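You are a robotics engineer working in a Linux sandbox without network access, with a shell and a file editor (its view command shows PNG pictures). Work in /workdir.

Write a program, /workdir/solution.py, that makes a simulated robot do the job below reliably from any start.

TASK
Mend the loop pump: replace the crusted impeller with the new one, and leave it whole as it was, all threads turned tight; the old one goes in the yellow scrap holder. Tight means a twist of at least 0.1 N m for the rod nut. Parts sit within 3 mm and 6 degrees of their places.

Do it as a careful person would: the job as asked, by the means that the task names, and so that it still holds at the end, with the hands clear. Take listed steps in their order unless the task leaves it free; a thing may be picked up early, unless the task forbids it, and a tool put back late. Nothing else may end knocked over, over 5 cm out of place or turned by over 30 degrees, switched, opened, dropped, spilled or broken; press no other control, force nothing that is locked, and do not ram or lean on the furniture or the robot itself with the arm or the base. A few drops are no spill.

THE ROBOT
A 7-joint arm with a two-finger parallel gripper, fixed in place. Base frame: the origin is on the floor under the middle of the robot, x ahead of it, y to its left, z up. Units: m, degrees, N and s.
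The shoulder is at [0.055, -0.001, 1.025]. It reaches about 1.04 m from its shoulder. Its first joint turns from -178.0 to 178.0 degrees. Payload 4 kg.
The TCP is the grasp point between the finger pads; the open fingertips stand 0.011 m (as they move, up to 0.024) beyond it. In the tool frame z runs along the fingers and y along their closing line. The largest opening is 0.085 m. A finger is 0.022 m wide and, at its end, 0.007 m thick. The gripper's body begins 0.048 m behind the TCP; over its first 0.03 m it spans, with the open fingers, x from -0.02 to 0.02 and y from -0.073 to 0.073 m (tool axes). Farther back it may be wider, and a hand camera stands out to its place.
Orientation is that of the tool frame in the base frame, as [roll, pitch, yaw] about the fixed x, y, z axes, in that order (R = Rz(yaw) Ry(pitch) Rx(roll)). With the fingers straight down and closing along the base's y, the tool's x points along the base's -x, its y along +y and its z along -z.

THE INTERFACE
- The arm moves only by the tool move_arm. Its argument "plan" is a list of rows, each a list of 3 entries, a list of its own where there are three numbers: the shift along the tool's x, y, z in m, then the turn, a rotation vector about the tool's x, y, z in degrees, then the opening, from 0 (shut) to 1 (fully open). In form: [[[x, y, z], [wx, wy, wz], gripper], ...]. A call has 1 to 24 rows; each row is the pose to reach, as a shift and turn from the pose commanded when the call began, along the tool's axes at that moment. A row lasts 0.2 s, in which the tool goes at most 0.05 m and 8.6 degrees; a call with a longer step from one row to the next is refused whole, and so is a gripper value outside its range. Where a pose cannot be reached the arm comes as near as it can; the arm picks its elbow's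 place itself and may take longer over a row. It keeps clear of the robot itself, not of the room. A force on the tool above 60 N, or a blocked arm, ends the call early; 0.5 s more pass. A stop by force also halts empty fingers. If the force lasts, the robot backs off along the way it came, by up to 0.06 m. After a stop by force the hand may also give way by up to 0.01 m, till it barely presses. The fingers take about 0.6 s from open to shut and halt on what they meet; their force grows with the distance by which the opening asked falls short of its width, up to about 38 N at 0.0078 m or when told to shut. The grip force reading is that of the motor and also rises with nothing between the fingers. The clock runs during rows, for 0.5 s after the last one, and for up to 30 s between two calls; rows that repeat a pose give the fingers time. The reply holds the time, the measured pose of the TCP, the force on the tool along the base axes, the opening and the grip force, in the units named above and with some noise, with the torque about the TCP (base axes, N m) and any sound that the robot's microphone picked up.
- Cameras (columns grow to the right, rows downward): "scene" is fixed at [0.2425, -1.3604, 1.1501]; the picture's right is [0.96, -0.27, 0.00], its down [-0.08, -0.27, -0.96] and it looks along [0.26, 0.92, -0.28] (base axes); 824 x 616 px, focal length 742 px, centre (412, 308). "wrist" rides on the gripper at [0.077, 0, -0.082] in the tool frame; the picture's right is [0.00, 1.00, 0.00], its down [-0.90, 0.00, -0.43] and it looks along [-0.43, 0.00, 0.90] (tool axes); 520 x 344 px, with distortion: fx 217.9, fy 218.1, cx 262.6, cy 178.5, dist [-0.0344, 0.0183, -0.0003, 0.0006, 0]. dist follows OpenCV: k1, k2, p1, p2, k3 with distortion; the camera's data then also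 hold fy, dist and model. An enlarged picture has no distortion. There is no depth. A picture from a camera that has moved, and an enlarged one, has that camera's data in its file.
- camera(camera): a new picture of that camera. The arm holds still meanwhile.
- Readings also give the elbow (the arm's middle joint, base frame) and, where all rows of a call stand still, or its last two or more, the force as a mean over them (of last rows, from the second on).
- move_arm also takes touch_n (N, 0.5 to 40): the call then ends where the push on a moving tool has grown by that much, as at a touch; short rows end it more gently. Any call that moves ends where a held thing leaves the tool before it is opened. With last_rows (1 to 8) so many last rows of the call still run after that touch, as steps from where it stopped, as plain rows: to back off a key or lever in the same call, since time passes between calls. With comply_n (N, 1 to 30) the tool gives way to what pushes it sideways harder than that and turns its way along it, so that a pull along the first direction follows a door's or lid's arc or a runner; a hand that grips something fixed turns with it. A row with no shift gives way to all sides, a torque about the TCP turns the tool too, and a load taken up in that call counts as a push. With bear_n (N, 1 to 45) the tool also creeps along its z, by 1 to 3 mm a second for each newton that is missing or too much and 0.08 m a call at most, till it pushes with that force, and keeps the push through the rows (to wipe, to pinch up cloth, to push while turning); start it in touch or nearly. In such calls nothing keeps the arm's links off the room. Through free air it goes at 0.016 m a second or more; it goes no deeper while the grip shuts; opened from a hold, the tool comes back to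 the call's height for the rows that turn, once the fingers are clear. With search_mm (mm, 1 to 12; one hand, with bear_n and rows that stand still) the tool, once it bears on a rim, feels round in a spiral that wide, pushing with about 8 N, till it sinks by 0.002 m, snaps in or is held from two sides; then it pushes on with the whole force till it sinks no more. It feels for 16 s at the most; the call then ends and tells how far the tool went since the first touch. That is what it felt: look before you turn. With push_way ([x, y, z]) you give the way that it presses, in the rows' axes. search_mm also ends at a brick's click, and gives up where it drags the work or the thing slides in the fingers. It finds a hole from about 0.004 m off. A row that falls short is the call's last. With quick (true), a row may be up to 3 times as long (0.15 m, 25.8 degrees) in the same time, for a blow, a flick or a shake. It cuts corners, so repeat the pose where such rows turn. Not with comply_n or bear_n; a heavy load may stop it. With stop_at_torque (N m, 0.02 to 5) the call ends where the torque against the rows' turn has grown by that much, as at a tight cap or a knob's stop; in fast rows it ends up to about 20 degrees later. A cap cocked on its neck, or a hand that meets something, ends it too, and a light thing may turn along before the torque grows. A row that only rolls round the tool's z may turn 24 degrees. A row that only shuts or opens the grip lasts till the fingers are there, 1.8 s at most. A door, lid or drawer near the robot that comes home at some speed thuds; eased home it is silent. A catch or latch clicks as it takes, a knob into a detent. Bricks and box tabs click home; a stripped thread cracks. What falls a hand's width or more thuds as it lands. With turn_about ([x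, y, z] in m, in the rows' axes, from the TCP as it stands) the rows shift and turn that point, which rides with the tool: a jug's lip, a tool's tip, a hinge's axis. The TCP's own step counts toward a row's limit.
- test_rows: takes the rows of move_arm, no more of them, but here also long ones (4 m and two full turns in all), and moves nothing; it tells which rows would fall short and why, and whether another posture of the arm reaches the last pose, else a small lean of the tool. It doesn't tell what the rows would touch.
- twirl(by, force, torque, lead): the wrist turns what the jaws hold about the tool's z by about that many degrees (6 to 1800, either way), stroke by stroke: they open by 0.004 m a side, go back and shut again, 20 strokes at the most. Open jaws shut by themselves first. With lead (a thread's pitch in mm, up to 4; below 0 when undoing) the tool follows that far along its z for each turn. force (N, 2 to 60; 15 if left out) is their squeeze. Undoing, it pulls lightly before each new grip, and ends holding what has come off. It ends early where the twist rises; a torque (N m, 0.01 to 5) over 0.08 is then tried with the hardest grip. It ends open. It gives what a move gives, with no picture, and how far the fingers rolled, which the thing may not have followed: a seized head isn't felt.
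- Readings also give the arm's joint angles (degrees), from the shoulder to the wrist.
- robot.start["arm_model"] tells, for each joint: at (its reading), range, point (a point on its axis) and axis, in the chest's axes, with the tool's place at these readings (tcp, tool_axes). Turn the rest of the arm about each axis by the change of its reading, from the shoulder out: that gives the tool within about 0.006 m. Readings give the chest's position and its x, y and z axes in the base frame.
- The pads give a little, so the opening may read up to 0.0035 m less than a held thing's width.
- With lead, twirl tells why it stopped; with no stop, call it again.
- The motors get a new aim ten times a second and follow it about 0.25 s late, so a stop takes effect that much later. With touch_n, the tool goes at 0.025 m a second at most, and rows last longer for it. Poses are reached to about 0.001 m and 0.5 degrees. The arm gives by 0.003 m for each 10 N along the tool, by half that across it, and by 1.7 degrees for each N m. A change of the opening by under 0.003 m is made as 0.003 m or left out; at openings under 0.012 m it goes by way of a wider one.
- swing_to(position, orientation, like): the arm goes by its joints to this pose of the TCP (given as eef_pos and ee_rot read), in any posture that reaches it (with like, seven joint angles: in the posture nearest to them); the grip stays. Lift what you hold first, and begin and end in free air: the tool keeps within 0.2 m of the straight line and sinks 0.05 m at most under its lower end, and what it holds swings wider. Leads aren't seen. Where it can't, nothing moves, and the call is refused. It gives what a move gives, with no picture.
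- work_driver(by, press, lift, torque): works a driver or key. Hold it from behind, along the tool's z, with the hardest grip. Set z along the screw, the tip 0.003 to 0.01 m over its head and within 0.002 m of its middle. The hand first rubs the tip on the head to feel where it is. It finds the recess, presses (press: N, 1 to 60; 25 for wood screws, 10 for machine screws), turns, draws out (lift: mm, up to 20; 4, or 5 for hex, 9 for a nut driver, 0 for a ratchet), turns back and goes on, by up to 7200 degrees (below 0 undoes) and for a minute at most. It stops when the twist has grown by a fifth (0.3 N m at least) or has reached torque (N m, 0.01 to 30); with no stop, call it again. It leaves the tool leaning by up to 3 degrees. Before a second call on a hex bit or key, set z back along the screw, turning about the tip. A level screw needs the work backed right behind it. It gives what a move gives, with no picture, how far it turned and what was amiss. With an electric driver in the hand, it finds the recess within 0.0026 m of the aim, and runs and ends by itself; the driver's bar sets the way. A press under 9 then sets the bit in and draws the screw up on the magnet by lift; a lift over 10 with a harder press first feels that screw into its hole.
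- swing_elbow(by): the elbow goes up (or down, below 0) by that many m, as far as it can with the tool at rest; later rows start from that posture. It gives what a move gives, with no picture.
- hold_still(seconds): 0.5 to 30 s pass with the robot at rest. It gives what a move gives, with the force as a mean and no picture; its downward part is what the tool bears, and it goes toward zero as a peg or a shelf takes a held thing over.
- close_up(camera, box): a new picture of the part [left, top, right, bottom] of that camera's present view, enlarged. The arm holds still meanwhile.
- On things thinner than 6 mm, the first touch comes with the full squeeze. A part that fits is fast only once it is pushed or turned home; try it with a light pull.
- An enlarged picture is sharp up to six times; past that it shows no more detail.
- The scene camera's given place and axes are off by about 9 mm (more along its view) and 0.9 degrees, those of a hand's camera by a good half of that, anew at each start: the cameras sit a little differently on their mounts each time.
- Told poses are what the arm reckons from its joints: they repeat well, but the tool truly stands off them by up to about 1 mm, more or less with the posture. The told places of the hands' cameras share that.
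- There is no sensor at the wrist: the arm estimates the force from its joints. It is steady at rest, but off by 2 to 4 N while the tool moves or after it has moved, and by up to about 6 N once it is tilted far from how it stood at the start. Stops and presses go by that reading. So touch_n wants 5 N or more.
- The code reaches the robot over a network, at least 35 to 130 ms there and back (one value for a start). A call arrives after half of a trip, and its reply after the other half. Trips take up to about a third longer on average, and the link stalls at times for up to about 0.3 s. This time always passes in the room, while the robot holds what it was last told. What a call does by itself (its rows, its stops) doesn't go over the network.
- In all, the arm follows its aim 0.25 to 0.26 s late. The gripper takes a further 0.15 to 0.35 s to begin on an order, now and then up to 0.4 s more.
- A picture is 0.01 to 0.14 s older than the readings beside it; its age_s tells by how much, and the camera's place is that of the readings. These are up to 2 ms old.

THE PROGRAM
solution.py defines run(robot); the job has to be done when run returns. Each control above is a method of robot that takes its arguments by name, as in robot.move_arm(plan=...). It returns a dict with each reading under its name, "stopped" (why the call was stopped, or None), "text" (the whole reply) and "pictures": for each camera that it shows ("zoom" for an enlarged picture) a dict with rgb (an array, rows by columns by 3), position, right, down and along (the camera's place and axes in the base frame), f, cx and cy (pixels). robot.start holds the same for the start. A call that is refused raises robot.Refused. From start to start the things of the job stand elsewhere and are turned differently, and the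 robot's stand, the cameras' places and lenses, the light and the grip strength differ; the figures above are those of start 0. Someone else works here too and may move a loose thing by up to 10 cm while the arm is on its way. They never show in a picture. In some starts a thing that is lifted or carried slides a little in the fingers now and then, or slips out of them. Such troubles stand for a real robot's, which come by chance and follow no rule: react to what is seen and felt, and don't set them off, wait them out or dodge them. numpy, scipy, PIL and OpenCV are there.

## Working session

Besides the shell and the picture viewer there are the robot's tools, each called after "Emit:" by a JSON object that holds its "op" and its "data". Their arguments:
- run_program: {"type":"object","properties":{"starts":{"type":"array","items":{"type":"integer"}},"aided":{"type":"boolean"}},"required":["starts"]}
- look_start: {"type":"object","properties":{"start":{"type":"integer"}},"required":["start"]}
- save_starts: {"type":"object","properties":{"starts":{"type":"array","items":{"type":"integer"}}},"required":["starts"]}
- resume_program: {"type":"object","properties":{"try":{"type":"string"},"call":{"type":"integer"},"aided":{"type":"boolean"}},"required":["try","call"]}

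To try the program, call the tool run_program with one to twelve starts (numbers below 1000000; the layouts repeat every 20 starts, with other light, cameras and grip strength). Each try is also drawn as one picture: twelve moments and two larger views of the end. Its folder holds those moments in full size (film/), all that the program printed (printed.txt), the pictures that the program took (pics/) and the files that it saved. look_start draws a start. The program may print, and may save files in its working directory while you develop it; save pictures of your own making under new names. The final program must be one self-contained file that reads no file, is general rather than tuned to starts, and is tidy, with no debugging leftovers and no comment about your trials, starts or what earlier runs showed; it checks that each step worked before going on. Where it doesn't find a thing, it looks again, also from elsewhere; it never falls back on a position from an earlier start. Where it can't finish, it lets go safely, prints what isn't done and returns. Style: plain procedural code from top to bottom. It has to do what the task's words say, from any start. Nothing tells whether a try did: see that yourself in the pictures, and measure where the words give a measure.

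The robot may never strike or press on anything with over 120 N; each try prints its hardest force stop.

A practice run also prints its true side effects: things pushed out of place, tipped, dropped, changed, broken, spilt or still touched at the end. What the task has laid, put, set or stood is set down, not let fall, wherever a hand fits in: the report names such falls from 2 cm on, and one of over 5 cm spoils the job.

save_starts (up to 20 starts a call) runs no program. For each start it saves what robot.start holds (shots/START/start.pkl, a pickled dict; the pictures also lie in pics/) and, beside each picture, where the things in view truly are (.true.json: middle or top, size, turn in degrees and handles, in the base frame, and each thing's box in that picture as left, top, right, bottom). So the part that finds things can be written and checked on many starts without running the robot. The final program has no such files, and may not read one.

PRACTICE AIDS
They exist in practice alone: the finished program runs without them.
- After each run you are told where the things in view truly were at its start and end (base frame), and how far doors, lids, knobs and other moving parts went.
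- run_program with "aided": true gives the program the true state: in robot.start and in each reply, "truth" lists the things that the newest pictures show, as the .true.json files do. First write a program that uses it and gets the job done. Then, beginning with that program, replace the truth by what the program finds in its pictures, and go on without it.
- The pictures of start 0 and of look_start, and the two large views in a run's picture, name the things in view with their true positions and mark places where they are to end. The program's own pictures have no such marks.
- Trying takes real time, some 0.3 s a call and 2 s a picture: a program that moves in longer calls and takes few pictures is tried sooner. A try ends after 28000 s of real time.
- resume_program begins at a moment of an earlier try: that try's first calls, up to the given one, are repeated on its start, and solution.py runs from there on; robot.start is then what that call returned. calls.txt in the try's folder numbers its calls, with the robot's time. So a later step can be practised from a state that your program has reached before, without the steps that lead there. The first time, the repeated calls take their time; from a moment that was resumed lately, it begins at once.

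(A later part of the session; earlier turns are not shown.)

```bash
cd /workdir; cat src/c.py src/d.py
```

```text
# ---- moving the arm --------------------------------------------------------------------------------------------------

def note(reply):
    arm.tool = frame(reply['eef_pos'])
    arm.tool[:3, :3] = Rotation.from_euler('xyz', reply['ee_rot'], degrees=True).as_matrix()
    arm.gap, arm.joints = reply['finger_gap'], reply['joint angles']
    arm.stopped, arm.settled = reply.get('stopped'), False


def start_from(reply):
    note(reply)
    arm.aim, arm.arrivals = arm.tool, 0


def send(rows, gap=None, free=True, **options):
    """Run rows (shift, turn) from the commanded pose and tell whether the tool got to the last one.

    The commanded pose is not told: arm.aim follows it, helped by each arrival in free air.
    """
    arm.opening = arm.opening if gap is None else min(gap, FULL_GAP)
    reply = arm.robot.move_arm(plan=[[[float(v) for v in shift], [float(v) for v in turn], arm.opening / FULL_GAP]
                                     for shift, turn in rows], **options)
    note(reply)
    arm.aim = arm.aim @ frame(*rows[-1])
    miss = inverse(arm.aim) @ arm.tool
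    arrived = not arm.stopped and np.linalg.norm(origin(miss)) < 0.008
    if not arrived:
        start_from(reply)
    elif free:
        arm.arrivals += 1
        trust = max(1 / arm.arrivals, 0.1)
        arm.aim = arm.aim @ frame(trust * origin(miss), trust * turn_of(miss))
    if arm.held and ('left the tool' in str(arm.stopped) or arm.gap < 0.5 * arm.width):
        raise Again
    return arrived


def follow(poses, **options):
    for first in range(0, len(poses), 20):
        rows = [inverse(arm.aim) @ pose for pose in poses[first:first + 20]]
        if not send([(origin(row), turn_of(row)) for row in rows], **options):
            return False
    return True


def jaws(gap):
    follow([arm.aim], gap=gap, free=False)


def nudge(up):
    follow([raised(arm.aim, up)], free=False)


def wrist_angle(yaw, point):
    return wrap(yaw - azimuth(point))


def winding():
    """How far the hand is turned from pointing away from the robot, counted the way that the wrist is wound."""
    return arm.joints[6] + wrap(wrist_angle(yaw_and_lean(arm.aim)[0], origin(arm.aim)) - arm.joints[6])


def posture_for(tool):
    """With the elbow up: how far the wrist is from the shoulder, the forearm's direction and the elbow's axis."""
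    wrist = carried(tool, (0, 0, -WRIST_TO_TCP))
    reach, side = np.linalg.norm(wrist - SHOULDER), heading(azimuth(wrist) + 90)
    dip = math.degrees(math.acos(np.clip((FOREARM ** 2 + reach ** 2 - UPPER_ARM ** 2) / (2 * FOREARM * reach), -1, 1)))
    return reach, carried(frame(turn=dip * side), (wrist - SHOULDER) / reach), side


def in_reach(tool):
    reach, forearm, _ = posture_for(tool)
    return reach < WRIST_REACH and forearm @ tool[:3, 2] > -0.35


def comfortable(tool):
    """Whether the arm gets to a pose with room to spare, its wrist bent the usual way and not wound to its end."""
    reach, forearm, side = posture_for(tool)
    hinge = np.cross(forearm, tool[:3, 2])
    bend = np.linalg.norm(hinge)
    return (0.32 < reach < WRIST_REACH - 0.004 and forearm @ tool[:3, 2] > -0.3
            and hinge @ side > max(0.12, 0.45 * bend) and hinge @ tool[:3, 1] < 0.86 * bend)


def leaned_into_reach(tool):
    """The same pose, with the fingers leaned outward as far as the arm needs to get there."""
    point = origin(tool)
    for lean in np.arange(0, 50, 0.5):
        leaned = frame(point, lean * heading(azimuth(point) - 90)) @ frame(-point) @ tool
        if in_reach(leaned):
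            break
    return leaned


def go(goal, step=STRIDE, **options):
    """Move straight to a pose, rolling the way that keeps the wrist within its range."""
    here, there = origin(arm.aim), origin(goal)
    yaw, goal_yaw = yaw_and_lean(arm.aim)[0], yaw_and_lean(goal)[0]
    tilt = turn_of(arm.aim @ inverse(pointing(here, yaw)))
    goal_tilt = turn_of(goal @ inverse(pointing(here, goal_yaw)))
    turn = wrap(goal_yaw - yaw)
    if abs(turn) > 10 or apart(here, there) > 0.06:
        turn = wrist_angle(goal_yaw, there) - winding() + azimuth(there) - azimuth(here)
    least = max(1, math.ceil(np.linalg.norm(there - here) / step), math.ceil(abs(turn) / 8.2))
    for count in range(least, least + 30):
        path = [leaned_into_reach(frame(here + s * (there - here), tilt + s * (goal_tilt - tilt))
                                  @ pointing((0, 0, 0), yaw + s * turn)) for s in np.arange(1, count + 1) / count]
        if all(angle_between(a, b) < 8.3 for a, b in zip([arm.aim] + path, path)):
            break
    return follow(path, **options)


def feel(goal, force=6, step=0.004):
    """Move slowly to a pose and tell whether something was met on the way."""
    return not go(goal, step, free=False, touch_n=force)


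def roll(by, **options):
    """Turn the hand about its own axis, anticlockwise as seen from above."""
    count = math.ceil(abs(by) / 13.4)
    return send([((0, 0, 0), -by * s * UP) for s in np.arange(1, count + 1) / count], **options)


def cross_over(goal, gap, descend):
    """Go up, across and down; with a part in the hand, go across gently."""
    hanging = max(0.03, np.linalg.norm(origin(arm.held.grip))) + 0.012 + 0.02 * arm.held.fallen if arm.held else 0.035
    clear = bench.z + 0.175 + hanging
    legs = [(raised(goal, max(0.0, clear - goal[2, 3])), STRIDE / 2 if arm.held else STRIDE, gap)]
    if arm.aim[2, 3] < clear - 0.004:
        legs.insert(0, (raised(arm.aim, clear - arm.aim[2, 3]), STRIDE, None))
    if descend and goal[2, 3] < clear:
        legs.append((goal, STRIDE, gap))
    return all(go(pose, step, gap=opening) for pose, step, opening in legs)


def travel(goal, gap=None, descend=True):
    """Move to a pose over the top of everything on the bench, or only to the place over it.

    An arm that has wound itself far, or comes to the end of a joint, goes by way of its home posture.
    """
    for by_home in (not arm.held and abs(arm.joints[2]) > 90, True):
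        if by_home:
            log('  VIA HOME', arm.joints)
            swing(arm.home)
        if cross_over(goal, gap, descend):
            return
        if arm.stopped:
            break
    raise Stuck('the arm was held up on its way')


def swing(goal):
    """Go by the joints to a pose high over the bench, in the arm's usual posture. An empty hand opens."""
    go(raised(arm.aim, max(bench.z + 0.3 - arm.aim[2, 3], 0.0)), gap=None if arm.held else FULL_GAP)
    posture = [azimuth(origin(goal)), 30, 0, 60, 0, 86, wrist_angle(yaw_and_lean(goal)[0], origin(goal))]
    orientation = Rotation.from_matrix(goal[:3, :3]).as_euler('xyz', degrees=True)
    try:
        start_from(arm.robot.swing_to(position=origin(goal).tolist(), orientation=orientation.tolist(), like=posture))
    except arm.robot.Refused:
        log('  swing REFUSED')
        go(goal)


def viewing(point, yaw, distance, lean=(0.0, 0.0)):
    """The tool pose that has a point in the middle of the hand camera's picture."""
    tool = pointing((0, 0, 0), yaw, lean)
    return frame(point - carried(tool @ eye.mount, (0, 0, distance))) @ tool


def snap(points=None, margin=0.008):
    """An enlarged picture from the hand camera that takes in the points, or its whole view."""
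    if not arm.settled:
        note(arm.robot.hold_still(seconds=0.5))
        arm.settled = True
    size, box = eye.size, [0, 0, *eye.size]
    if points is not None:
        seen = carried(inverse(arm.tool @ eye.mount @ eye.fix), points)
        places = np.clip(pixels(eye, seen), 0, size)
        half = np.ptp(places, axis=0) / 2 + margin * eye.f / max(seen[:, 2].min(), 0.05)
        half = size * np.clip((half / size).max(), 1 / 11, 0.5)
        middle = np.clip((places.min(0) + places.max(0)) / 2, half, size - half)
        box = [*(middle - half), *(middle + half)]
    return hand_shot(arm.robot.close_up(camera='wrist', box=[int(round(v)) for v in box])['pictures']['zoom'])


# ---- the parts -------------------------------------------------------------------------------------------------------

def new_part(name, form, loose_form, seat, tilts, girth, **sizes):
    """seat: its foot in the pump's frame; tilts: how it can lie;
    girth: width and heights of its widest round; width: across the jaws in its usual grip; grip_z: the TCP's height
    in it; ahead: its axis ahead of the TCP, so that the fingers pass the rods; entry: how far it slides on."""
    part = SimpleNamespace(name=name, form=form, loose_form=loose_form,
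                           seat=np.array(seat, float) * MM, tilts=tilts, girth=np.array(girth) * MM, keyed=form is TOP,
                           on_pump=True, pose=None, grip=None, grip_yaw=None, rise=0.0, caught=True,
                           fallen=False, lost=False, seat_odds=-1.0, leads=[])
    vars(part).update({key: size * MM for key, size in sizes.items()})
    return part


def list_parts():
    pump.old, pump.new = (new_part(name, IMPELLER, LOOSE_IMPELLER, (0, 0, 55), (0, 90, 138, 180), (40, 0, 3),
                                   radius=20, height=20, width=14, grip_z=34.5, ahead=4, entry=14)
                          for name in ('crusted impeller', 'new impeller'))
    pump.cover = new_part('pump cover', COVER, LOOSE_COVER, (0, 0, 55), (0, 90, 180), (58, 10, 22),
                          radius=29, height=33, width=58, grip_z=35, ahead=4, entry=6)
    pump.tube = new_part('reservoir tube', TUBE, LOOSE_TUBE, (0, 0, 81), (0, 90), (56, 32, 44),
                         radius=28, height=70, width=56, grip_z=70, ahead=2, entry=7)
    pump.top = new_part('reservoir top', TOP, LOOSE_TOP, (0, 0, 145), (0, 180), (58, 6, 13),
                        radius=49, height=25, width=18, grip_z=40, ahead=0, entry=16)
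    pump.nuts = [new_part('rod nut', NUT, LOOSE_NUT, (*rod, 159), (0, 57, 90, 180), (20, 6, 15.5),
                          radius=10, height=16, width=20, grip_z=27, ahead=0, entry=8) for rod in RODS]
    pump.whole = SimpleNamespace(name='pump', seat=np.zeros(3), height=0.17, width=0.057, grip_z=0.142, ahead=0.004,
                                 on_pump=True, fallen=False)
    pump.parts = [pump.old, pump.new, pump.cover, pump.tube, pump.top, *pump.nuts]
    pump.new.on_pump, pump.way_back = False, None


def pump_shape():
    placed = [(BODY, np.zeros(3))] + [(part.form, part.seat) for part in pump.parts if part.on_pump]
    return joined(*placed, *([] if pump.cover.on_pump else [(FLOOR, np.zeros(3))]))


def seat_of(part):
    return pump.pose @ frame(part.seat)


def turned(pose, angles):
    return [pose @ frame(turn=angle * UP) for angle in angles]


def fit_standing(shot, form, poses, radius, keyed=False, level=None):
    """Pose and likeness of a shape that stands upright near one of the poses."""
    pose = refine(shot, form, search([shot], form, poses, radius), np.array([3, 3, 0, 0, 0, 3 * keyed]), level)
    return pose, likeness(shot, form, pose)


def middle_of(part, pose):
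    return carried(pose, part.height / 2 * UP)


def floor_under(part, pose):
    """The point under a part's middle, level with its lowest edge."""
    return np.array([*middle_of(part, pose)[:2], carried(pose, part.loose_form.points)[:, 2].min()])


def resting(part, point, yaw, tilt):
    """The pose in which a part lies with its middle over a point of its floor, tipped by tilt toward yaw."""
    pose = frame(turn=yaw * UP) @ frame(turn=(0, tilt, 0))
    return frame(point - floor_under(part, pose)) @ pose


def fit_resting(shots, part, point, radius, tilt, yaw=None):
    """Pose and likeness of a part that lies near a point with this tilt, toward about that yaw or any."""
    form, step = part.loose_form if part.fallen else part.form, 0.3 / max(2 * part.radius, part.height)
    period = 360 if tilt % 180 else 120 * part.keyed
    coarse, fine = step * np.arange(-2, 3), step / 2 * np.arange(-2, 3)
    if yaw is None:
        yaw, coarse = facing(part.pose), np.arange(-period / 2, period / 2, step)
    for turns, span in ((coarse, radius), (fine, 0.005)):
        guesses = [resting(part, point, yaw + turn, tilt) for turn in (turns if period else [0])]
        guess = search(shots, form, guesses, span)
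        point, yaw = floor_under(part, guess), facing(guess)
    poses = [refine(shot, form, guess, np.array([3, 3, 0, 0, 0, step * (period > 0)])) for shot in shots]
    discord = apart(middle_of(part, poses[0]), middle_of(part, poses[-1]))
    return poses[0], np.mean([likeness(shot, form, pose) for shot, pose in zip(shots, poses)]) - 15 * discord


def fit_on_bench(shots, part, point):
    """The best of the ways in which a part can lie near a point: on the bench, in a tray or on the pump's plate."""
    fits = []
    for tilt, floor in itertools.product(part.tilts if part.fallen else (0,), (0, 0.004, 0.008)):
        pose, score = fit_resting(shots, part, np.append(point[:2], bench.z + floor), 0.022 + 0.3 * part.radius, tilt)
        fits.append((pose, score - 5 * floor))
    return max(fits, key=lambda fit: fit[1])


def around(point, radius):
    return np.array([point + radius * heading(angle) for angle in range(0, 360, 45)])


# ---- the survey ------------------------------------------------------------------------------------------------------

GREEN, BLUE, YELLOW = (58, 93, 45), (98, 120, 45), (14, 32, 110)


def sized(patch, least, most):
    return least < patch.sides.min() and patch.sides.max() < most


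def mat_in(shot):
    """The largest green patch within reach, or None."""
    green = [patch for patch in patches(shot, colour_mask(shot.rgb, GREEN) * shot.free, bench.z)
             if apart(patch.middle, SHOULDER) < 0.95 and patch.sides.min() > 0.15]
    return max(green, key=lambda patch: patch.sides.prod() * patch.fill, default=None)


def find_pump(shot):
    """Try the shape of the pump's top and nuts on each blue patch of its size."""
    best, form = (None, 0.5), joined((TOP, np.zeros(3)), *[(NUT, nut.seat - pump.top.seat) for nut in pump.nuts])
    for patch in patches(shot, colour_mask(shot.rgb, BLUE), bench.z + 0.159):
        if sized(patch, 0.04, 0.11) and apart(patch.middle, SHOULDER) < 0.8:
            guesses = turned(upright(patch.middle - 0.014 * UP), range(0, 120, 5))
            top, score = fit_standing(snap(around(patch.middle, 0.06), 0.02), form, guesses, 0.015, True)
            log('  pump?', patch.middle.round(3), patch.sides.round(3), round(score, 2))
            if score > best[1]:
                best = (frame(-pump.top.seat) @ top, score)
    return best[0]


def find_spare(shot):
    """Try the impeller's shape on each blue patch of the tray's size."""
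    best = (None, 0.5)
    for patch in patches(shot, colour_mask(shot.rgb, BLUE), bench.z + 0.01):
        if sized(patch, 0.08, 0.15) and patch.fill > 0.7 and apart(patch.middle, SHOULDER) < 1.05:
            close = snap(around(patch.middle, 0.065))
            found = fit_standing(close, IMPELLER, [upright(patch.middle - 0.006 * UP)], 0.055)
            log('  spare?', patch.middle.round(3), patch.sides.round(3), round(found[1], 2))
< truncated lines 319-331 >
...loth lies and where the leaflet rises behind the mat."""
    cell = 0.005
    grid = np.array([[(x, y, bench.z) for y in np.arange(-1.0, 1.0, cell)] for x in np.arange(0.1, 1.0, cell)])
    green = (sample(colour_mask(shot.rgb, GREEN), pixels_of(shot, grid)) > 127).astype(np.uint8)
    _, labels, stats, _ = cv2.connectedComponentsWithStats(cv2.morphologyEx(green, cv2.MORPH_CLOSE, np.ones((3, 3))))
    mat = labels == 1 + stats[1:, cv2.CC_STAT_AREA].argmax()
    hull = cv2.convexHull(np.argwhere(mat)[:, ::-1].astype(np.int32))
    from_pump = np.linalg.norm(grid - origin(pump.pose), axis=2)
    mat |= (cv2.fillConvexPoly(0 * green, hull, 1) > 0) & (from_pump < 0.15)
    room = cv2.distanceTransform(mat.astype(np.uint8), cv2.DIST_L2, 5) * cell
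    bench.spots = np.dstack([grid, room])[::2, ::2][room[::2, ::2] > 0.015]
    corners = grid[hull[:, 0, 1], hull[:, 0, 0]]
    bench.middle = (corners.min(0) + corners.max(0)) / 2
    sides = [(a, b) for a, b in zip(corners, np.roll(corners, 1, axis=0)) if min(a[0], b[0]) > bench.middle[0]]
    a, b = max(sides, key=lambda side: abs(side[0][1] - side[1][1]))
    bench.back = np.polyfit([a[1], b[1]], [a[0], b[0]], 1)
    yellow = sample(colour_mask(shot.rgb, YELLOW), pixels_of(shot, grid + 0.03 * UP)) > 127
    bench.cloth = [(x, y, 0.015, 0.06) for x, y, _ in grid[::4, ::4][(yellow & ~mat & (from_pump > 0.16))[::4, ::4]]]
    log('  bench', bench.middle.round(3), bench.back.round(3), len(bench.spots), len(bench.cloth))


def survey():
    """Find the pump, the new impeller and the scrap holder, from more places if need be.

    Gives the views of the mat and of the holder, to be measured once the camera has been calibrated.
    """
    mat = mat_in(shot_of(arm.robot.start['pictures']['scene']))
    middle = mat.middle if mat else 0.6 * heading(azimuth(origin(arm.tool)) / 2) + bench.z * UP
    arm.home = leaned_into_reach(viewing(middle - (0.06, 0, 0), 0, 0.5, (0, 25)))
    swing(arm.home)
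    overview = holder_view = pump.pose = None
    for shift in ((0, 0), (0, 0.15), (0, -0.15), (-0.1, 0), (0.05, 0.3), (-0.05, -0.3), (0, 0.6)):
        if any(shift):
            go(frame((*shift, 0)) @ arm.home)
        shot = snap()
        if overview is None and mat_in(shot):
            overview = shot
        if holder_view is None:
            holder_view = find_holder(shot)
        if pump.pose is None:
            pump.pose = find_pump(shot)
        if pump.new.pose is None:
            pump.new.pose = find_spare(shot)
        if not any(found is None for found in (overview, holder_view, pump.pose, pump.new.pose)):
            return overview, holder_view
    raise Stuck('the mat, the pump, the new impeller and the scrap holder were not all found')


def calibrate():
    """Look at the pump from all round, to learn how the hand camera truly sits and where the pump stands."""
    form, views, toward = pump_shape(), [], azimuth(origin(pump.pose))
    for turn, distance, lean in ((0, 0.24, 12), (155, 0.17, 0), (95, 0.17, 0), (45, 0.17, 20), (0, 0.17, 0),
                                 (-45, 0.17, -12), (-95, 0.17, 0), (-155, 0.17, 0)):
        middle = carried(pump.pose, 0.17 * UP)
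        travel(viewing(middle, toward + turn, distance, (0, lean)))
        shot = snap(around(middle, 0.05), 0.012 if views else 0.03)
        if views:
            guesses = [raised(pump.pose, views[0][1][2, 3] - bench.z + dz * MM) for dz in (-3, 0, 3)]
        else:
            guesses = [raised(pose, dz * MM) for pose in turned(pump.pose, (0, 120, 240)) for dz in range(-16, 17, 4)]
        pose = search([shot], form, guesses, 0.02)
        pose = refine(shot, form, pose, np.array([5, 5, 5, 1, 1, 2]), 0.16)
        log('  view', show(pose), round(likeness(shot, form, pose), 2))
        if likeness(shot, form, pose) > 0.6:
            pump.pose = pump.pose if views else upright((*pose[:2, 3], bench.z), yaw_of(pose))
            views.append((shot, pose))
    if len(views) < 7:
        raise Again
    solve_camera(views, form, pump.pose)
    bench.z = pump.pose[2, 3]
    log('  calibrated', show(eye.fix), turn_of(eye.fix).round(2), show(pump.pose))
    log('     ', [tuple((origin(inverse(pump.pose) @ refine(s, form, pump.pose, np.array([2, 2, 0, 0, 0, 2.]), 0.16))[:2]*1e3).round(2).tolist()) for s, _ in views])


def remember_bench():
    """Picture the bench from three places round the pump, so that a lost part can be told by what has changed."""
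    bench.lookouts, toward = [], azimuth(origin(pump.pose))
    for ahead, aside in ((0.1, 0), (-0.05, 0.17), (-0.05, -0.17)):
        lens = origin(pump.pose) + ahead * heading(toward) + aside * heading(toward + 90) + 0.44 * UP
        post = leaned_into_reach(viewing(lens, azimuth(lens), 0, (0, 23)))
        swing(post)
        bench.lookouts.append((post, snap()))


def blank_others(shot, part):
    """Leave out of a picture the pump and the loose parts other than this one."""
    blank(shot, np.concatenate([around(carried(pump.pose, z * UP), 0.048) for z in (0.03, 0.176)]))
    for other in pump.parts:
        if other is not part and not other.on_pump and not other.lost:
            blank_part(shot, other.loose_form, other.pose, 0.004)


def changes(before, shot, part):
    """The patches in which two pictures from one place differ, save for known things."""
    blank_others(shot, part)
    now, near = shot.smooth * np.median((before.smooth + 1) / (shot.smooth + 1), axis=(0, 1)), np.ones((5, 5))
    change = np.maximum(now - cv2.dilate(before.smooth, near), cv2.erode(before.smooth, near) - now).max(2)
    mask = cv2.morphologyEx((change > 14).astype(np.uint8) * shot.free * before.free, cv2.MORPH_OPEN, np.ones((2, 2)))
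    return [patch for patch in patches(shot, cv2.dilate(mask, near), bench.z + part.height / 2)
            if apart(patch.middle, SHOULDER) < 0.97 and before_leaflet(patch.middle) > -0.06]


# ---- room for the hand -----------------------------------------------------------------------------------------------

def before_leaflet(points):
    """How far points lie in front of the mat's back edge, where the leaflet rises."""
    return np.polyval(bench.back, points[..., 1]) - points[..., 0]


def hand_balls(gap):
    """The hand as balls (x, y, z, radius) in the tool's frame."""
    tip, inner = finger_tip(gap), gap / 2
    balls = [(0, 0, z, 0.041) for z in (-0.11, -0.14, -0.17, -0.2, -0.23)] + [(0, 0, -0.27, 0.05), (0, 0, -0.31, 0.05)]
    balls += [(0, 0, -0.07, 0.03), (-0.04, 0, -0.1, 0.027), (0.08, 0, -0.1, 0.028)]
    for side in (-1, 1):
        balls += [(0, side * (inner + 0.002), tip - 0.012, 0.011), (0, side * (inner + 0.008), tip - 0.032, 0.015),
                  (0, side * (inner + 0.018), -0.035, 0.02), (0, side * 0.048, -0.07, 0.025),
                  (0.056, side * 0.025, -0.155, 0.028)]
    return np.array(balls)


def obstacles(but):
    """What stands on the bench or has a place kept there, as upright cylinders (x, y, radius, height)."""
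    own = [(0, 0, 60, 8), (0, 0, 46, 60), (0, 0, 51, 176), (-50, 27, 13, 37), (-50, -27, 13, 37)]
    own += [(at * x, at * y, 60 - at, 8) for x, y in CORNERS for at in (30, 48)]
    standing = [(*carried(pump.pose, (x, y, 0))[:2], radius, height) for x, y, radius, height in np.array(own) * MM]
    standing += [(*part.pose[:2, 3], part.radius, -1 if part.on_pump and not but.on_pump else part.height)
                 for part in pump.parts if part is not but and part.pose is not None]
    return np.array(standing + bench.cloth)


def clearance(tool, gap, standing):
    """The least room between the hand, on its way down to a pose, and the bench, what stands there or the leaflet."""
    balls = hand_balls(gap)
    middles, radii = carried(tool, balls[:, :3]), balls[:, 3]
    heights = middles[:, 2] - bench.z
    beside = np.linalg.norm(middles[:, None, :2] - standing[:, :2], axis=2) - standing[:, 2]
    room = np.hypot(np.maximum(beside, 0), np.maximum(heights[:, None] - standing[:, 3], 0)).min(1)
    behind = np.where(heights < 0.3, before_leaflet(middles) + 0.3 * heights, 1)
    return (np.min([room, behind, np.where(balls[:, 2] < -0.05, heights, 1)], axis=0) - radii).min()


def gripping(part, point, yaw, lean=0.0):
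    """The tool pose that grips a part standing at a point. A leaning hand grips with the low corner of its pads."""
    tip, share = finger_tip(part.width), np.clip(lean / 30, -1, 1)
    pinch = (part.ahead * (1 - abs(share)) - 0.008 * share, 0, tip)
    height = part.grip_z - tip + (0.011 - 0.008 * abs(share)) * math.sin(math.radians(abs(lean)))
    return pointing(point + height * UP, yaw, (0, lean)) @ frame(np.negative(pinch))


def gripping_girth(part, pose, tool, width, turn):
    """Place a tool so that its pads cover a fallen part's girth and keep off the floor, also once it is turned up."""
    line = carried(pose, np.linspace(*part.girth[1:], 7)[:, None] * UP + (0.004 * part.keyed, 0, 0))
    xs, depths = (grid.ravel() for grid in np.meshgrid(np.arange(-10, 11) * MM, np.arange(-6, 11) * MM))
    tips = line[3] - xs[:, None] * tool[:3, 0] + depths[:, None] * tool[:3, 2]
    on_pad = (line[:, None] - tips) @ tool[:3, :3]
    cover = np.minimum(0.011 - abs(on_pad[..., 0]), -on_pad[..., 2]).clip(-MM, 0.004).mean(0)
    corners = np.stack([tips + side * 0.011 * tool[:3, 0] for side in (-1, 1)])
    floor = floor_under(part, pose)
    turned_up = resting(part, floor, facing(pose), tilt_of(pose) - turn) @ inverse(pose)
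    now, later = (points[..., 2].min(0) - floor[2] for points in (corners, carried(turned_up, corners)))
    merit = cover - 0.01 * abs(xs) + 0.3 * np.minimum(later - MM, 0) + 10 * np.minimum(now - 1.5 * MM, 0)
    best = tips[merit.argmax()]
    best += tool[:3, 1] * (tool[:3, 1] @ (middle_of(part, pose) - best))
    return frame(best - carried(tool, finger_tip(width) * UP)) @ tool


def upright_ways(part, pose, leans=(0,)):
    """The ways to grip a standing part, the best first. A way: its pose, the tool's, the width and the turn upward."""
    usual = azimuth(origin(pose)) if part.grip_yaw is None or any(leans) else yaw_of(pose) + part.grip_yaw
    for lean, turn in itertools.product(leans, [0, 120, -120] * part.keyed + sorted(range(-180, 180, 15), key=abs)):
        yield pose, gripping(part, origin(pose), usual + turn, lean), part.width, 0


def turning_ways(part, pose):
    """The ways to grip a fallen part from which the hand, by leaning over, turns it up by a quarter at most.

    The flat top cannot stand on its edge: it is turned onto two lugs and a little further, and settles upright.
    """
    turn = -100 if part.keyed else min(round(tilt_of(pose)), 90)
    for lean in sorted(range(-45 - min(turn, 0), 56 - max(turn, 0), 5), key=lambda lean: abs(2 * lean + turn - 10)):
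        for spun in turned(pose, range(0, 360, 120 if part.keyed else 30) if tilt_of(pose) > 175 else (0,)):
            for side, pitch in ((0, lean), (180, lean + turn)):
                tool = pointing((0, 0, 0), facing(spun) + side, (0, pitch))
                yield spun, gripping_girth(part, spun, tool, part.girth[0], turn), part.girth[0], turn


def carrying_ways(part, pose):
    """The ways to grip a part so as to bring it to a place where there is more room."""
    if tilt_of(pose) < 20:
        yield from upright_ways(part, pose, (*range(10, 60, 3), *range(-10, -41, -6)))
        return
    sides = [(side, part.girth[0]) for side in range(0, 360, 30 if tilt_of(pose) > 175 and not part.keyed else 180)]
    sides += [(90, part.height), (270, part.height)] if abs(tilt_of(pose) - 90) < 5 else []
    for lean, (side, width) in itertools.product(sorted(range(-40, 51, 10), key=abs), sides):
        yield pose, gripping_girth(part, pose, pointing((0, 0, 0), facing(pose) + side, (0, lean)), width, 0), width, 0


def look_post(tool):
    """The pose from which a part is measured before the tool goes on to grip it."""
    return raised(tool, 0.02) @ frame((0, 0, -0.035))


def roomiest(part, ways):
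    """The first of the ways that leaves the hand enough room, or else the one that leaves it most."""
    standing, best = obstacles(part), SimpleNamespace(room=-1.0)
    for pose, tool, width, turn in ways:
        tried = any(apart(origin(tool), origin(failed)) < 0.03 and angle_between(tool, failed) < 20
                    for failed in bench.failed)
        if comfortable(tool) and not tried:
            room = min(clearance(tool, width + ROOM, standing), clearance(look_post(tool), width + 2 * ROOM, standing))
            if room > best.room:
                best = SimpleNamespace(pose=pose, grip=inverse(tool) @ pose, width=width, turn=turn, room=room,
                                       sure=room > ENOUGH_ROOM and not part.fallen)
            if room > ENOUGH_ROOM:
                break
    return best


def choose_grip(part):
    """The way in which the hand gets at a part on the bench."""
    way = roomiest(part, (upright_ways if tilt_of(part.pose) < 20 else turning_ways)(part, part.pose))
    if way.room < 0.003:
        way = max(way, roomiest(part, carrying_ways(part, part.pose)), key=lambda way: way.room)
    if way.room < -0.02:
        raise Stuck(f'the hand cannot get at the {part.name}')
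    return way


def choose_spot(part, now, width, tilt=0):
    """The pose in which to set a part down on the mat.

    It lies near to where the part is now, away from the bench's edge, with room to leave the part and to take it again.
    """
    standing, size, front = obstacles(part), part.radius + 0.01 * (tilt > 0), bench.spots[:, 0].min()
    loose = standing[:len(standing) - len(bench.cloth)]
    options = []
    for x, y, _, room in bench.spots:
        spacing = (np.linalg.norm(loose[:, :2] - (x, y), axis=1) - loose[:, 2]).min() - size
        if room > min(size + 0.005, 0.04) and spacing > 0.015 and 0.33 < apart((x, y), SHOULDER) < 0.68:
            cramp = 6 * max(0, 0.04 - spacing) + 2 * max(0, 0.05 - room) + max(0, front + 0.12 - x)
            options.append((apart((x, y), origin(now)) + cramp, x, y))
    rooms = ((0.015, ENOUGH_ROOM), (0.005, 0.003), (0.003, -math.inf))
    for (least, later), (_, x, y) in itertools.product(rooms, sorted(options)):
        for turn in sorted(range(-180, 180, 20), key=abs):
            pose = resting(part, np.array([x, y, bench.z]), facing(now) + turn, tilt)
            tool = pose @ inverse(part.grip)
            if comfortable(tool) and clearance(tool, width + ROOM, standing) > least:
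                if roomiest(part, (turning_ways if 50 <= tilt <= 180 else upright_ways)(part, pose)).room > later:
                    return pose
    raise Stuck(f'there is no room on the mat for the {part.name}')


def keep_places():
    """Choose the places of the large parts first, so that the small ones do not take up the room."""
    for part in (pump.top, pump.tube, pump.cover):
        part.grip = inverse(gripping(part, np.zeros(3), 0))
        part.pose = choose_spot(part, pump.pose, part.width)
```

```bash
cd /workdir; cat src/e.py
```

```text
# ---- looking before each step ----------------------------------------------------------------------------------------

def snap_past_held(points, margin=0.008):
    shot = snap(points, margin)
    if arm.held:
        blank_part(shot, arm.held.form, shot.tool @ arm.held.grip)
    return shot


def look_at_pump(post, level, gap=None):
    """Measure the pump from the pose post(), which depends on where the pump stands; follow it if it has been moved."""
    for _ in range(4):
        travel(post(), gap)
        shot = snap_past_held(np.concatenate([around(carried(pump.pose, z * UP), 0.05) for z in (0.05, ROD_TIP)]))
        pose, score = fit_standing(shot, pump_shape(), turned(pump.pose, (-6, -3, 0, 3, 6)), 0.014, True, level)
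        log('  pump', show(pose), round(score, 2))
        if score > 0.5:
            moved, pump.pose = apart(origin(pose), origin(pump.pose)), pose
            if moved < 0.008:
                return
        else:
            seek_pump()
    raise Stuck('the pump was not found again')


def look_at_rod_tips():
    shot = snap_past_held(carried(pump.pose, TIPS.points), 0.004)
    for _ in range(2):
        pump.pose = refine(shot, TIPS, pump.pose, np.array([1, 1, 0, 0, 0, 1.5]))
    log('  tips', show(pump.pose), round(likeness(shot, TIPS, pump.pose), 2))


def seek_pump():
    middle = carried(pump.pose, 0.1 * UP)
    travel(viewing(middle, azimuth(middle), 0.36, (0, 15)))
    shot = snap_past_held(around(middle, 0.17))
    pose, score = fit_standing(shot, pump_shape(), turned(pump.pose, range(-45, 46, 5)), 0.12, True)
    log('  seek pump', show(pose), round(score, 2))
    if score > 0.45:
        pump.pose = pose


def look_at_part(part):
    """Measure a part on the bench from over it, following it if it has been moved. Gives the way to grip it."""
    for attempt in range(6):
        if part.fallen and not part.lost:
            pose, score = examine(part, floor_under(part, part.pose))
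            part.pose, part.lost = (pose, False) if score > 0.44 else (part.pose, True)
        if part.lost:
            seek_part(part)
        way = choose_grip(part)
        post, tilt = look_post(way.pose @ inverse(way.grip)), round(tilt_of(way.pose))
        close_by = apart(origin(post), origin(arm.aim)) < 0.025 and angle_between(post, arm.aim) < 10
        if not close_by:
            travel(post, way.width + 2 * ROOM, descend=False)
        approach(post, way, way.width + 2 * ROOM)
        shot = snap(carried(way.pose, part.loose_form.points), 0.02)
        part.pose = way.pose
        radius = 0.012 if part.fallen else 0.02
        pose, score = fit_resting([shot], part, floor_under(part, way.pose), radius, tilt, facing(way.pose))
        log('  part', part.name, tilt, 'turn', way.turn, 'way', round(yaw_and_lean(post)[0]), yaw_and_lean(post)[1].round(), round(way.room*1e3, 1), way.width, show(pose), round(score, 2))
        if score < (0.33 if part.fallen else 0.55):
            part.lost, part.fallen = True, part.fallen or attempt > 0
            continue
        part.pose = pose
        if apart(middle_of(part, pose), middle_of(part, way.pose)) < (0.012 if way.room > ENOUGH_ROOM else 0.005):
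            return way
    raise Stuck(f'the {part.name} was not found')


def examine(part, point):
    """Look at a spot from two sides. Gives the pose in which the part would lie there, and how well that fits."""
    standing, target = obstacles(part), point + part.height / 2 * UP
    column = np.array([(0.046, 0, bench.z + 0.176, *pump.pose[:2, 3])])
    posts = []
    for turn, lean in [(turn, 0) for turn in range(-150, 151, 30)] + [(0, 25), (-30, 45), (30, 45)]:
        post = leaned_into_reach(viewing(target, azimuth(point) + turn, 0.38, (0, lean)))
        if clearance(post, FULL_GAP, standing) > 0.02 and tilt_of(post) > 125:
            lens = origin(post @ eye.mount)
            unseen = hidden(lens, around(point, part.radius), column).mean()
            posts.append(SimpleNamespace(tool=post, lens=lens, unseen=unseen))
    if len(posts) < 2:
        return None, 0.0
    shots, pairs = [], itertools.combinations(posts, 2)
    for post in max(pairs, key=lambda two: apart(two[0].lens, two[1].lens) - two[0].unseen - two[1].unseen):
        travel(post.tool, FULL_GAP)
        shots.append(snap(around(target, max(part.radius, part.height / 2) + 0.025)))
        blank_others(shots[-1], part)
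    return fit_on_bench(shots, part, point)


def likely_spots(part):
    """The places on the bench that have changed, those of the part's size first, and then where it was last."""
    changed, area = [], (2 * part.radius + 0.01) * (max(2 * part.radius, part.height) + 0.01)
    for post, before in bench.lookouts:
        swing(post)
        changed += changes(before, snap(), part)
    spots = []
    for patch in sorted(changed, key=lambda patch: abs(math.log(patch.sides.prod() * patch.fill / area))):
        if all(apart(patch.middle, spot) > 0.02 for spot in spots):
            spots.append(patch.middle)
    return [np.append(spot[:2], bench.z) for spot in spots[:9] + [origin(part.pose)]]


def seek_part(part):
    """Find a lost part on the bench, or on its seat if it fell near it. A place tried in vain counts for less."""
    def worth(score, point):
        return score - 0.15 * sum(apart(point, lead) < 0.02 for lead in part.leads)
    seat, sure = origin(seat_of(part)), 0.66 if part.form is IMPELLER else 0.54
    best, found = worth(part.seat_odds, seat), None
    for spot in likely_spots(part) if best < sure else ():
        pose, score = examine(part, spot)
        log('  seek', spot.round(3), pose is not None and show(pose), round(score, 2))
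        if score > 0.44 and worth(score, middle_of(part, pose)) > best:
            best, found = worth(score, middle_of(part, pose)), pose
        if best > sure:
            break
    if found is not None:
        part.leads.append(middle_of(part, found))
        part.pose, part.lost = found, False
    elif part.seat_odds > 0:
        log('  ON PUMP?')
        part.leads.append(seat)
        take_off(part)
        park()
    else:
        part.fallen = True
        raise Again


def mislay(part, last_pose):
    """Note that a part has fallen from a pose, and how likely it is to have landed on its seat."""
    point = origin(last_pose)
    part.pose = upright((*point[:2], bench.z), facing(last_pose))
    part.on_pump, part.fallen, part.lost = False, True, True
    if apart(point, origin(seat_of(part))) < 0.02:
        part.seat_odds = 0.67
    else:
        part.seat_odds = 0.44 if apart(point, origin(pump.pose)) < 0.09 else -1.0


def look_in_hand():
    """Measure how the held part sits in the fingers; it may have slid or swung between the pads."""
    part = arm.held
    shot = snap(carried(arm.tool @ part.grip, part.form.points), 0.01)
    firm, loose = np.array([3, 3, 0, 0, 0, 3 * part.keyed]), np.array([3, 3, 2, 2, 2, 3 * part.keyed])
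    as_gripped = turned(shot.tool @ part.grip, (-3, 0, 3) if part.keyed else (0,))
    pose = refine(shot, part.form, search([shot], part.form, as_gripped, 0.004), firm)
    pinch = frame((0, 0, finger_tip(part.width) - 0.006))
    slid = [shot.tool @ pinch @ frame((0, 0, dz * MM), (0, pitch, 0)) @ inverse(pinch) @ part.grip
            for dz in range(-4, 15, 3) for pitch in range(-24, 25, 6)]
    other = max((refine(shot, part.form, guess, loose) for guess in (pose, search([shot], part.form, slid, 0.008))),
                key=lambda laying: likeness(shot, part.form, laying))
    log('  in hand', part.name, 'was', (origin(part.grip)*1e3).round(2), 'firm', (origin(inverse(shot.tool) @ pose)*1e3).round(2), round(likeness(shot, part.form, pose), 2), 'loose', (origin(inverse(shot.tool) @ other)*1e3).round(2), (shot.tool[:3, :3].T @ (other[:3, 2] - pose[:3, 2])*57.3).round(1)[:2], round(likeness(shot, part.form, other), 2))
    if likeness(shot, part.form, other) > likeness(shot, part.form, pose) + 0.06 \
            and (abs(other[2, 3] - pose[2, 3]) > 0.0015 or tilt_of(inverse(pose) @ other) > 2.5):
        pose = other
        log('  SLID')
    part.grip = inverse(shot.tool) @ pose


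def sits_square(part):
    """Whether the held part sits in the fingers as it should for fitting."""
    look_in_hand()
    return tilt_of(frame(turn=(180, 0, 0)) @ part.grip) < 2.5 and abs(part.grip[0, 3] - part.ahead) < 0.0015 \
        and abs(part.grip[2, 3] - part.grip_z) < 0.003


# ---- taking and setting down -----------------------------------------------------------------------------------------

def reach_down(tool):
    """Lower the open fingers slowly to a pose. They must meet nothing; a touch counts if it is felt twice."""
    for _ in range(2):
        if not feel(tool) or np.linalg.norm(origin(arm.tool) - origin(tool)) < 0.002:
            return
        log('  met something', (arm.tool[2, 3] - tool[2, 3])*1e3)
        nudge(0.004)
    bench.failed.append(tool)
    raise Again


def approach(tool, way, gap):
    """Come to a pose on the way to a grip; feel the way there if room is short or the part has fallen."""
    if way.sure:
        go(tool, gap=gap)
    else:
        jaws(gap)
        reach_down(tool)


def grasp(part, pose, width):
    """Shut the jaws on a part that is in this pose."""
    arm.width = width
    jaws(0.0)
    if not -0.004 < arm.gap - width < 0.003:
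        raise Again
    part.grip = inverse(arm.tool) @ pose
    part.grip[1, 3] -= middle_of(part, part.grip)[1]
    arm.held = part


def let_go():
    arm.held = None
    jaws(arm.width + ROOM)


def rise_clear():
    """Draw the empty hand straight up until it is over the pump's height."""
    go(raised(arm.aim, max(bench.z + 0.21 - arm.aim[2, 3], 0.01)), 0.015)


def gaps_between_rods():
    return [yaw_of(pump.pose) + angle for angle in (60, 180, 300)]


def between_rods():
    """The tool's yaw that puts the camera between two rods and winds the wrist least."""
    return min(gaps_between_rods(), key=lambda yaw: abs(wrist_angle(yaw, origin(pump.pose))))


def over_pump(part, yaw):
    """The pose over a seated part in which the fingers clear the pump."""
    tool = gripping(part, origin(seat_of(part)), yaw)
    return raised(tool, bench.z + 0.225 - tool[2, 3])


def grip_on_pump(part, yaw):
    """Look at the pump, then reach down and grip a seated part with the tool at the yaw()."""
    look_at_pump(lambda: over_pump(part, yaw()), min(part.seat[2] + part.grip_z, ROD_TIP), FULL_GAP)
    tool = gripping(part, origin(seat_of(part)), yaw())
    go(raised(tool, bench.z + 0.205 - tool[2, 3]), gap=part.width + ROOM * (1 + part.fallen))
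    reach_down(tool)
    grasp(part, seat_of(part), part.width)


def lift_off(part):
    """Draw a seated part up over the rods. If it holds fast, ease it back and let go."""
    grip_on_pump(part, between_rods)
    start, part.on_pump = arm.aim, False
    if all(feel(raised(start, part.entry + 0.003), force) for force in (10, 15)):
        log('  lift met something')
        follow([start], free=False)
        part.on_pump = not part.fallen
        let_go()
        raise Again
    go(raised(arm.aim, bench.z + ROD_TIP + 0.012 - (arm.aim @ part.grip)[2, 3]), 0.015)


def take_off(part):
    if part.form is NUT:
        undo(part)
    else:
        lift_off(part)


def pick_up(part):
    """Take a part off the bench in whatever way it can be had. Gives the tilt with which it can be set down again."""
    way = look_at_part(part)
    part.lost = part.fallen
    tool = part.pose @ inverse(way.grip)
    summit = carried(part.pose, part.form.points)[:, 2].max()
    approach(raised(tool, summit + 0.011 - carried(tool, finger_tip(way.width) * UP)[2]), way, way.width + ROOM)
    reach_down(tool)
    grasp(part, part.pose, way.width)
    part.fallen, part.lost = tilt_of(part.pose) > 20, False
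    go(raised(arm.aim, 0.015), 0.01)
    return round(tilt_of(part.pose)) - way.turn


def take_off_bench(part):
    """Take a part with the hand upright. If it has fallen over, or the hand has to lean to it, put that right first."""
    for _ in range(7):
        tilt = pick_up(part)
        if not part.fallen and np.linalg.norm(yaw_and_lean(arm.aim)[1]) < 5:
            return
        park(tilt)
    raise Stuck(f'the {part.name} cannot be stood up')


def set_down(pose):
    """Lower the held part until it rests in this pose, and let go."""
    part = arm.held
    travel(raised(pose, 0.018) @ inverse(part.grip))
    if not any(feel(raised(pose, -depth) @ inverse(part.grip), 5, 0.003) for depth in (0.008, 0.02)):
        raise Again
    log('  down', True, round(tilt_of(pose)), round(((arm.tool @ part.grip)[2, 3] - pose[2, 3])*1e3, 1), 'way', round(yaw_and_lean(arm.aim)[0]), yaw_and_lean(arm.aim)[1].round())
    yaw, lean = yaw_and_lean(arm.aim)
    part.pose, part.grip_yaw = pose, yaw - yaw_of(pose) if np.linalg.norm(lean) < 5 else None
    part.lost, part.seat_odds, part.leads = False, -1.0, []
    let_go()
    go(raised(arm.aim, part.height + 0.04 - part.grip_z), 0.015)


def park(tilt=0):
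    set_down(choose_spot(arm.held, arm.aim @ arm.held.grip, arm.width, tilt))


def scrap():
    """Set the held part down in the middle of the scrap holder, and see that it stands there."""
    part, standing = arm.held, obstacles(arm.held)
    tools = [pose @ inverse(part.grip) for pose in turned(upright(bench.holder), range(0, 360, 15))]
    tools = [tool for tool in tools if abs(wrist_angle(yaw_and_lean(tool)[0], bench.holder)) < 150]
    set_down(max(tools, key=lambda tool: clearance(raised(tool, 0.06), part.width + ROOM, standing)) @ part.grip)
    pose, score = examine(part, bench.holder)
    log('  scrap', pose is not None and show(pose), round(score, 2))
    if pose is not None and score < 0.44:
        raise Again


def shift_pump(goal):
    """Take the whole pump by its tube, ease its weight off the mat and slide it to a point a few cm away."""
    def yaw():
        way = goal - origin(pump.pose)
        return min(gaps_between_rods(), key=lambda angle: abs(heading(angle) @ way))
    grip_on_pump(pump.whole, yaw)
    slide = frame(goal - origin(pump.pose))
    go(raised(arm.aim, 0.012), 0.002, free=False)
    go(slide @ arm.aim, 0.003, free=False)
    go(raised(arm.aim, -0.012), 0.002, free=False)
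    let_go()
    pump.pose = slide @ pump.pose
    rise_clear()


# ---- fitting parts ---------------------------------------------------------------------------------------------------

def insert(part, yaw, rest=0.0):
    """Slide the held part on until it stands rest over its seat, with the tool at the yaw() if the part is round."""
    def holding(height):
        pose = raised(seat_of(part), height)
        turn = wrap(yaw() - yaw_and_lean(pose @ inverse(part.grip))[0])
        if part.keyed:
            turn = 120 * round(turn / 120) if abs(wrist_angle(yaw() - turn, origin(pose))) > 150 else 0
        return pose @ frame(turn=turn * UP) @ inverse(part.grip)

    def height():
        return (arm.tool @ part.grip)[2, 3] - seat_of(part)[2, 3]
    over_rods = ROD_TIP - part.seat[2]
    for _ in range(3):
        look_at_pump(lambda: holding(over_rods + 0.028), min(part.seat[2] + part.entry, ROD_TIP))
        if over_rods < 0.03:
            look_at_rod_tips()
        if not sits_square(part):
            break
        go(holding(over_rods + 0.006), 0.01)
        if over_rods > 0.03:
            feel(holding(part.entry + 0.004))
        feel(holding(rest - 0.006), 5, 0.002)
        log('  inserted', part.name, True, round(height()*1e3, 2), (origin(inverse(seat_of(part)) @ arm.tool @ part.grip)*1e3).round(2)[:2])
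        for _ in range(2):
            if rest + 0.001 < height() < part.entry + 0.002:
                feel_way_in()
                log('  SEARCHED', round(height()*1e3, 2), (origin(inverse(seat_of(part)) @ arm.tool @ part.grip)*1e3).round(2)[:2])
        if height() < rest + 0.001:
            part.on_pump, part.pose = True, None
            return
        go(raised(arm.aim, max(part.entry + 0.004 - height(), 0.002)), 0.003, free=False)
    park()
    raise Again


def feel_way_in():
    """The held part stands on a rim: feel round for the way in, pressing lightly."""
    start_from(arm.robot.move_arm(plan=[[[0, 0, 0], [0, 0, 0], 0.0]] * 3, bear_n=8, search_mm=2))


def install(part):
    take_off_bench(part)
    insert(part, between_rods)
    let_go()
    rise_clear()


# ---- the nuts --------------------------------------------------------------------------------------------------------

STROKE = 320
THREAD = 0.005
LEAD = PITCH * STROKE / 360


def come_round_nut(nut, wound):
    """Bring the open jaws round a nut on its rod."""
    def yaw():
        return azimuth(origin(seat_of(nut))) + wound
    look_at_pump(lambda: over_pump(nut, yaw()), ROD_TIP, 0.06)
    tool = gripping(nut, origin(seat_of(nut)) + nut.rise * UP, yaw())
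    go(raised(tool, 0.018), gap=nut.width + ROOM)
    reach_down(tool)


def grip_nut(nut, wound):
    """With the open jaws round a nut: wind the wrist, centre and shut. Gives the height seen under the nut."""
    if abs(wound - winding()) > 5:
        roll(wound - winding())
    guess = raised(seat_of(nut), nut.rise)
    shot = snap(carried(guess, NUT.points))
    pose, score = fit_standing(shot, NUT, [guess], 0.005)
    seen = refine(shot, NUT, pose, np.array([3, 3, 2, 0, 0, 0]))[2, 3] - seat_of(nut)[2, 3]
    log('  nut', show(pose)[0], round(score, 2), 'rise', round(nut.rise*1e3, 2), 'seen', round(seen*1e3, 2), 'moved', ((origin(pose) - origin(guess))*1e3).round(2)[:2])
    if score < 0.5:
        if not nut.caught:
            mislay(nut, guess)
        raise Again
    pump.pose = frame(origin(pose) - origin(guess)) @ pump.pose
    go(gripping(nut, origin(pose), yaw_of(arm.aim)))
    grasp(nut, pose, nut.width)
    return seen


def comes_away(nut):
    """Pull lightly on the held nut. If it follows, lift it off its rod; if not, ease off again."""
    start, before = arm.aim, arm.tool[2, 3]
    for pull, least in ((0.0025, 0.0007), (0.0045, 0.0027)):
        follow([raised(start, pull)], free=False)
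        log('  pull', pull, round((arm.tool[2, 3] - before)*1e3, 2))
        if arm.tool[2, 3] - before < least:
            follow([start], free=False)
            return False
    nut.on_pump = nut.caught = False
    nut.grip = inverse(arm.tool) @ upright(origin(arm.tool) - nut.grip_z * UP)
    go(raised(arm.aim, 0.013), 0.005)
    return True


def undo(nut):
    """Unscrew a nut and lift it off its rod."""
    come_round_nut(nut, -STROKE / 2)
    for _ in range(14):
        grip_nut(nut, -STROKE / 2)
        roll(STROKE, free=False)
        nut.rise = min(nut.rise + LEAD, THREAD)
        if nut.rise > 0.8 * THREAD and comes_away(nut):
            return
        let_go()
    raise Stuck('a rod nut does not come off')


def do_up(nut):
    """Set a nut on its rod, start it until a light pull shows that it has caught, and run it down."""
    if nut.on_pump:
        come_round_nut(nut, STROKE / 2)
    else:
        take_off_bench(nut)
    for _ in range(16):
        if not nut.on_pump:
            insert(nut, lambda: azimuth(origin(seat_of(nut))) + STROKE / 2, THREAD)
            nut.rise = THREAD - LEAD / 2
        if not arm.held:
            grip_nut(nut, STROKE / 2)
        if not nut.caught:
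            nudge(-0.0008)
        roll(-STROKE, free=False, **({'stop_at_torque': 0.4} if nut.caught else {}))
        nut.rise = max(nut.rise - LEAD, 0.0)
        if not nut.caught and nut.rise < THREAD - 2 * LEAD:
            if comes_away(nut):
                continue
            nut.caught = True
        let_go()
        if nut.rise == 0:
            return rise_clear()
    raise Stuck('a rod nut does not catch its thread')


def tighten(nut):
    """Turn a nut until it is down and the twist has been reached twice. Fingers that slip are asked for less."""
    come_round_nut(nut, 70)
    reached = 0
    for torque in (0.2,) * 4 + (0.15,) * 6:
        height = grip_nut(nut, 70)
        arm.held = None
        reply = arm.robot.twirl(by=200, torque=torque, lead=PITCH / MM, force=40)
        start_from(reply)
        let_go()
        log('  twirl', reply['stopped'], reply.get('fingers rolled'))
        reached += 'torque asked' in str(reply['stopped'])
        if reached >= 2 and height < 0.0015:
            return rise_clear()
    raise Stuck('a rod nut does not come tight')


# ---- the job ---------------------------------------------------------------------------------------------------------

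def prepare(robot):
    arm.robot, arm.opening, arm.width, arm.held = robot, FULL_GAP, FULL_GAP - ROOM, None
    start_from(robot.start)
    picture = robot.start['pictures']['wrist']
    eye.mount, eye.fix = inverse(arm.tool) @ camera_frame(picture), np.eye(4)
    eye.f, eye.centre = picture['f'], np.array([picture['cx'], picture['cy']])
    eye.size = np.array(picture['rgb'].shape[1::-1])
    bench.z, bench.failed = BENCH_HEIGHT, []
    list_parts()


def get_bearings():
    overview, holder_view = survey()
    calibrate()
    map_bench(overview)
    bench.holder = on_level(*holder_view, bench.z + 0.02) - 0.016 * UP
    log('  holder', bench.holder.round(4))
    pump.new.pose[2, 3] = bench.z + 0.004


def make_ready():
    """Draw the pump a little nearer if its far nut is at the end of the arm's reach, and plan its parts' places."""
    too_far = max(apart(origin(seat_of(nut)), SHOULDER) for nut in pump.nuts) - 0.672
    if too_far > 0.004:
        pump.way_back = too_far * heading(azimuth(origin(pump.pose)))
        shift_pump(origin(pump.pose) - pump.way_back)
    keep_places()
    remember_bench()


def bring_near(part):
    park(pick_up(part))


def remove(part):
    if part.on_pump:
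        take_off(part)
    else:
        take_off_bench(part)
    if part is pump.old:
        scrap()
    else:
        park()


def finish():
    """Put the pump back where it stood, look it over and draw the hand away."""
    if pump.way_back is not None:
        shift_pump(origin(pump.pose) + pump.way_back)
        pump.way_back = None
    look_at_pump(lambda: over_pump(pump.top, between_rods()), ROD_TIP, FULL_GAP)
    go(raised(arm.aim, 0.08))


def persist(step, *args):
    """Do a step, and again from its start if the part is missed or gets away."""
    for _ in range(8):
        log('STEP', step.__name__, [getattr(a, 'name', a) for a in args])
        try:
            return step(*args)
        except Again:
            dropped, arm.held = arm.held, None
            log('  AGAIN', dropped is not None)
            jaws(max(arm.opening, arm.width + ROOM))
            if dropped and not dropped.on_pump:
                mislay(dropped, arm.tool @ dropped.grip)
            rise_clear()
    raise Stuck('eight tries at it came to nothing')


def let_go_safely():
    """Put down what the hand holds, on a free spot or else right where it is, and draw the hand clear."""
    with contextlib.suppress(Stuck, Again, arm.robot.Refused):
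        if arm.held and not arm.held.on_pump:
            park()
    with contextlib.suppress(Again):
        if arm.held:
            feel(raised(arm.aim, bench.z - arm.aim[2, 3]))
    if arm.held:
        let_go()
    rise_clear()


def run(robot):
    prepare(robot)
    stack = [pump.cover, pump.tube, pump.top]
    steps = [('find the things', get_bearings), ('make ready', make_ready)]
    steps += [('fetch the new impeller', bring_near, pump.new)]
    steps += [(f'take off the {part.name}', remove, part) for part in (*pump.nuts, *stack[::-1], pump.old)]
    steps += [(f'fit the {part.name}', install, part) for part in (pump.new, *stack)]
    steps += [(f'run down the {nut.name}', do_up, nut) for nut in pump.nuts[::-1]]
    steps += [(f'tighten the {nut.name}', tighten, nut) for nut in pump.nuts[::-1]]
    steps += [('look the pump over in its place', finish)]
    for done, (_, *step) in enumerate(steps):
        try:
            persist(*step)
        except (Stuck, robot.Refused) as trouble:
            log('GAVE UP Stuck:', _tb.format_exc()[-600:])
            print(f'Stopped: {trouble}. Not done:', '; '.join(name for name, *_ in steps[done:]))
            let_go_safely()
            return
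    print('The new impeller is in, the pump is whole and tight, and the old impeller is in the scrap holder.')
```

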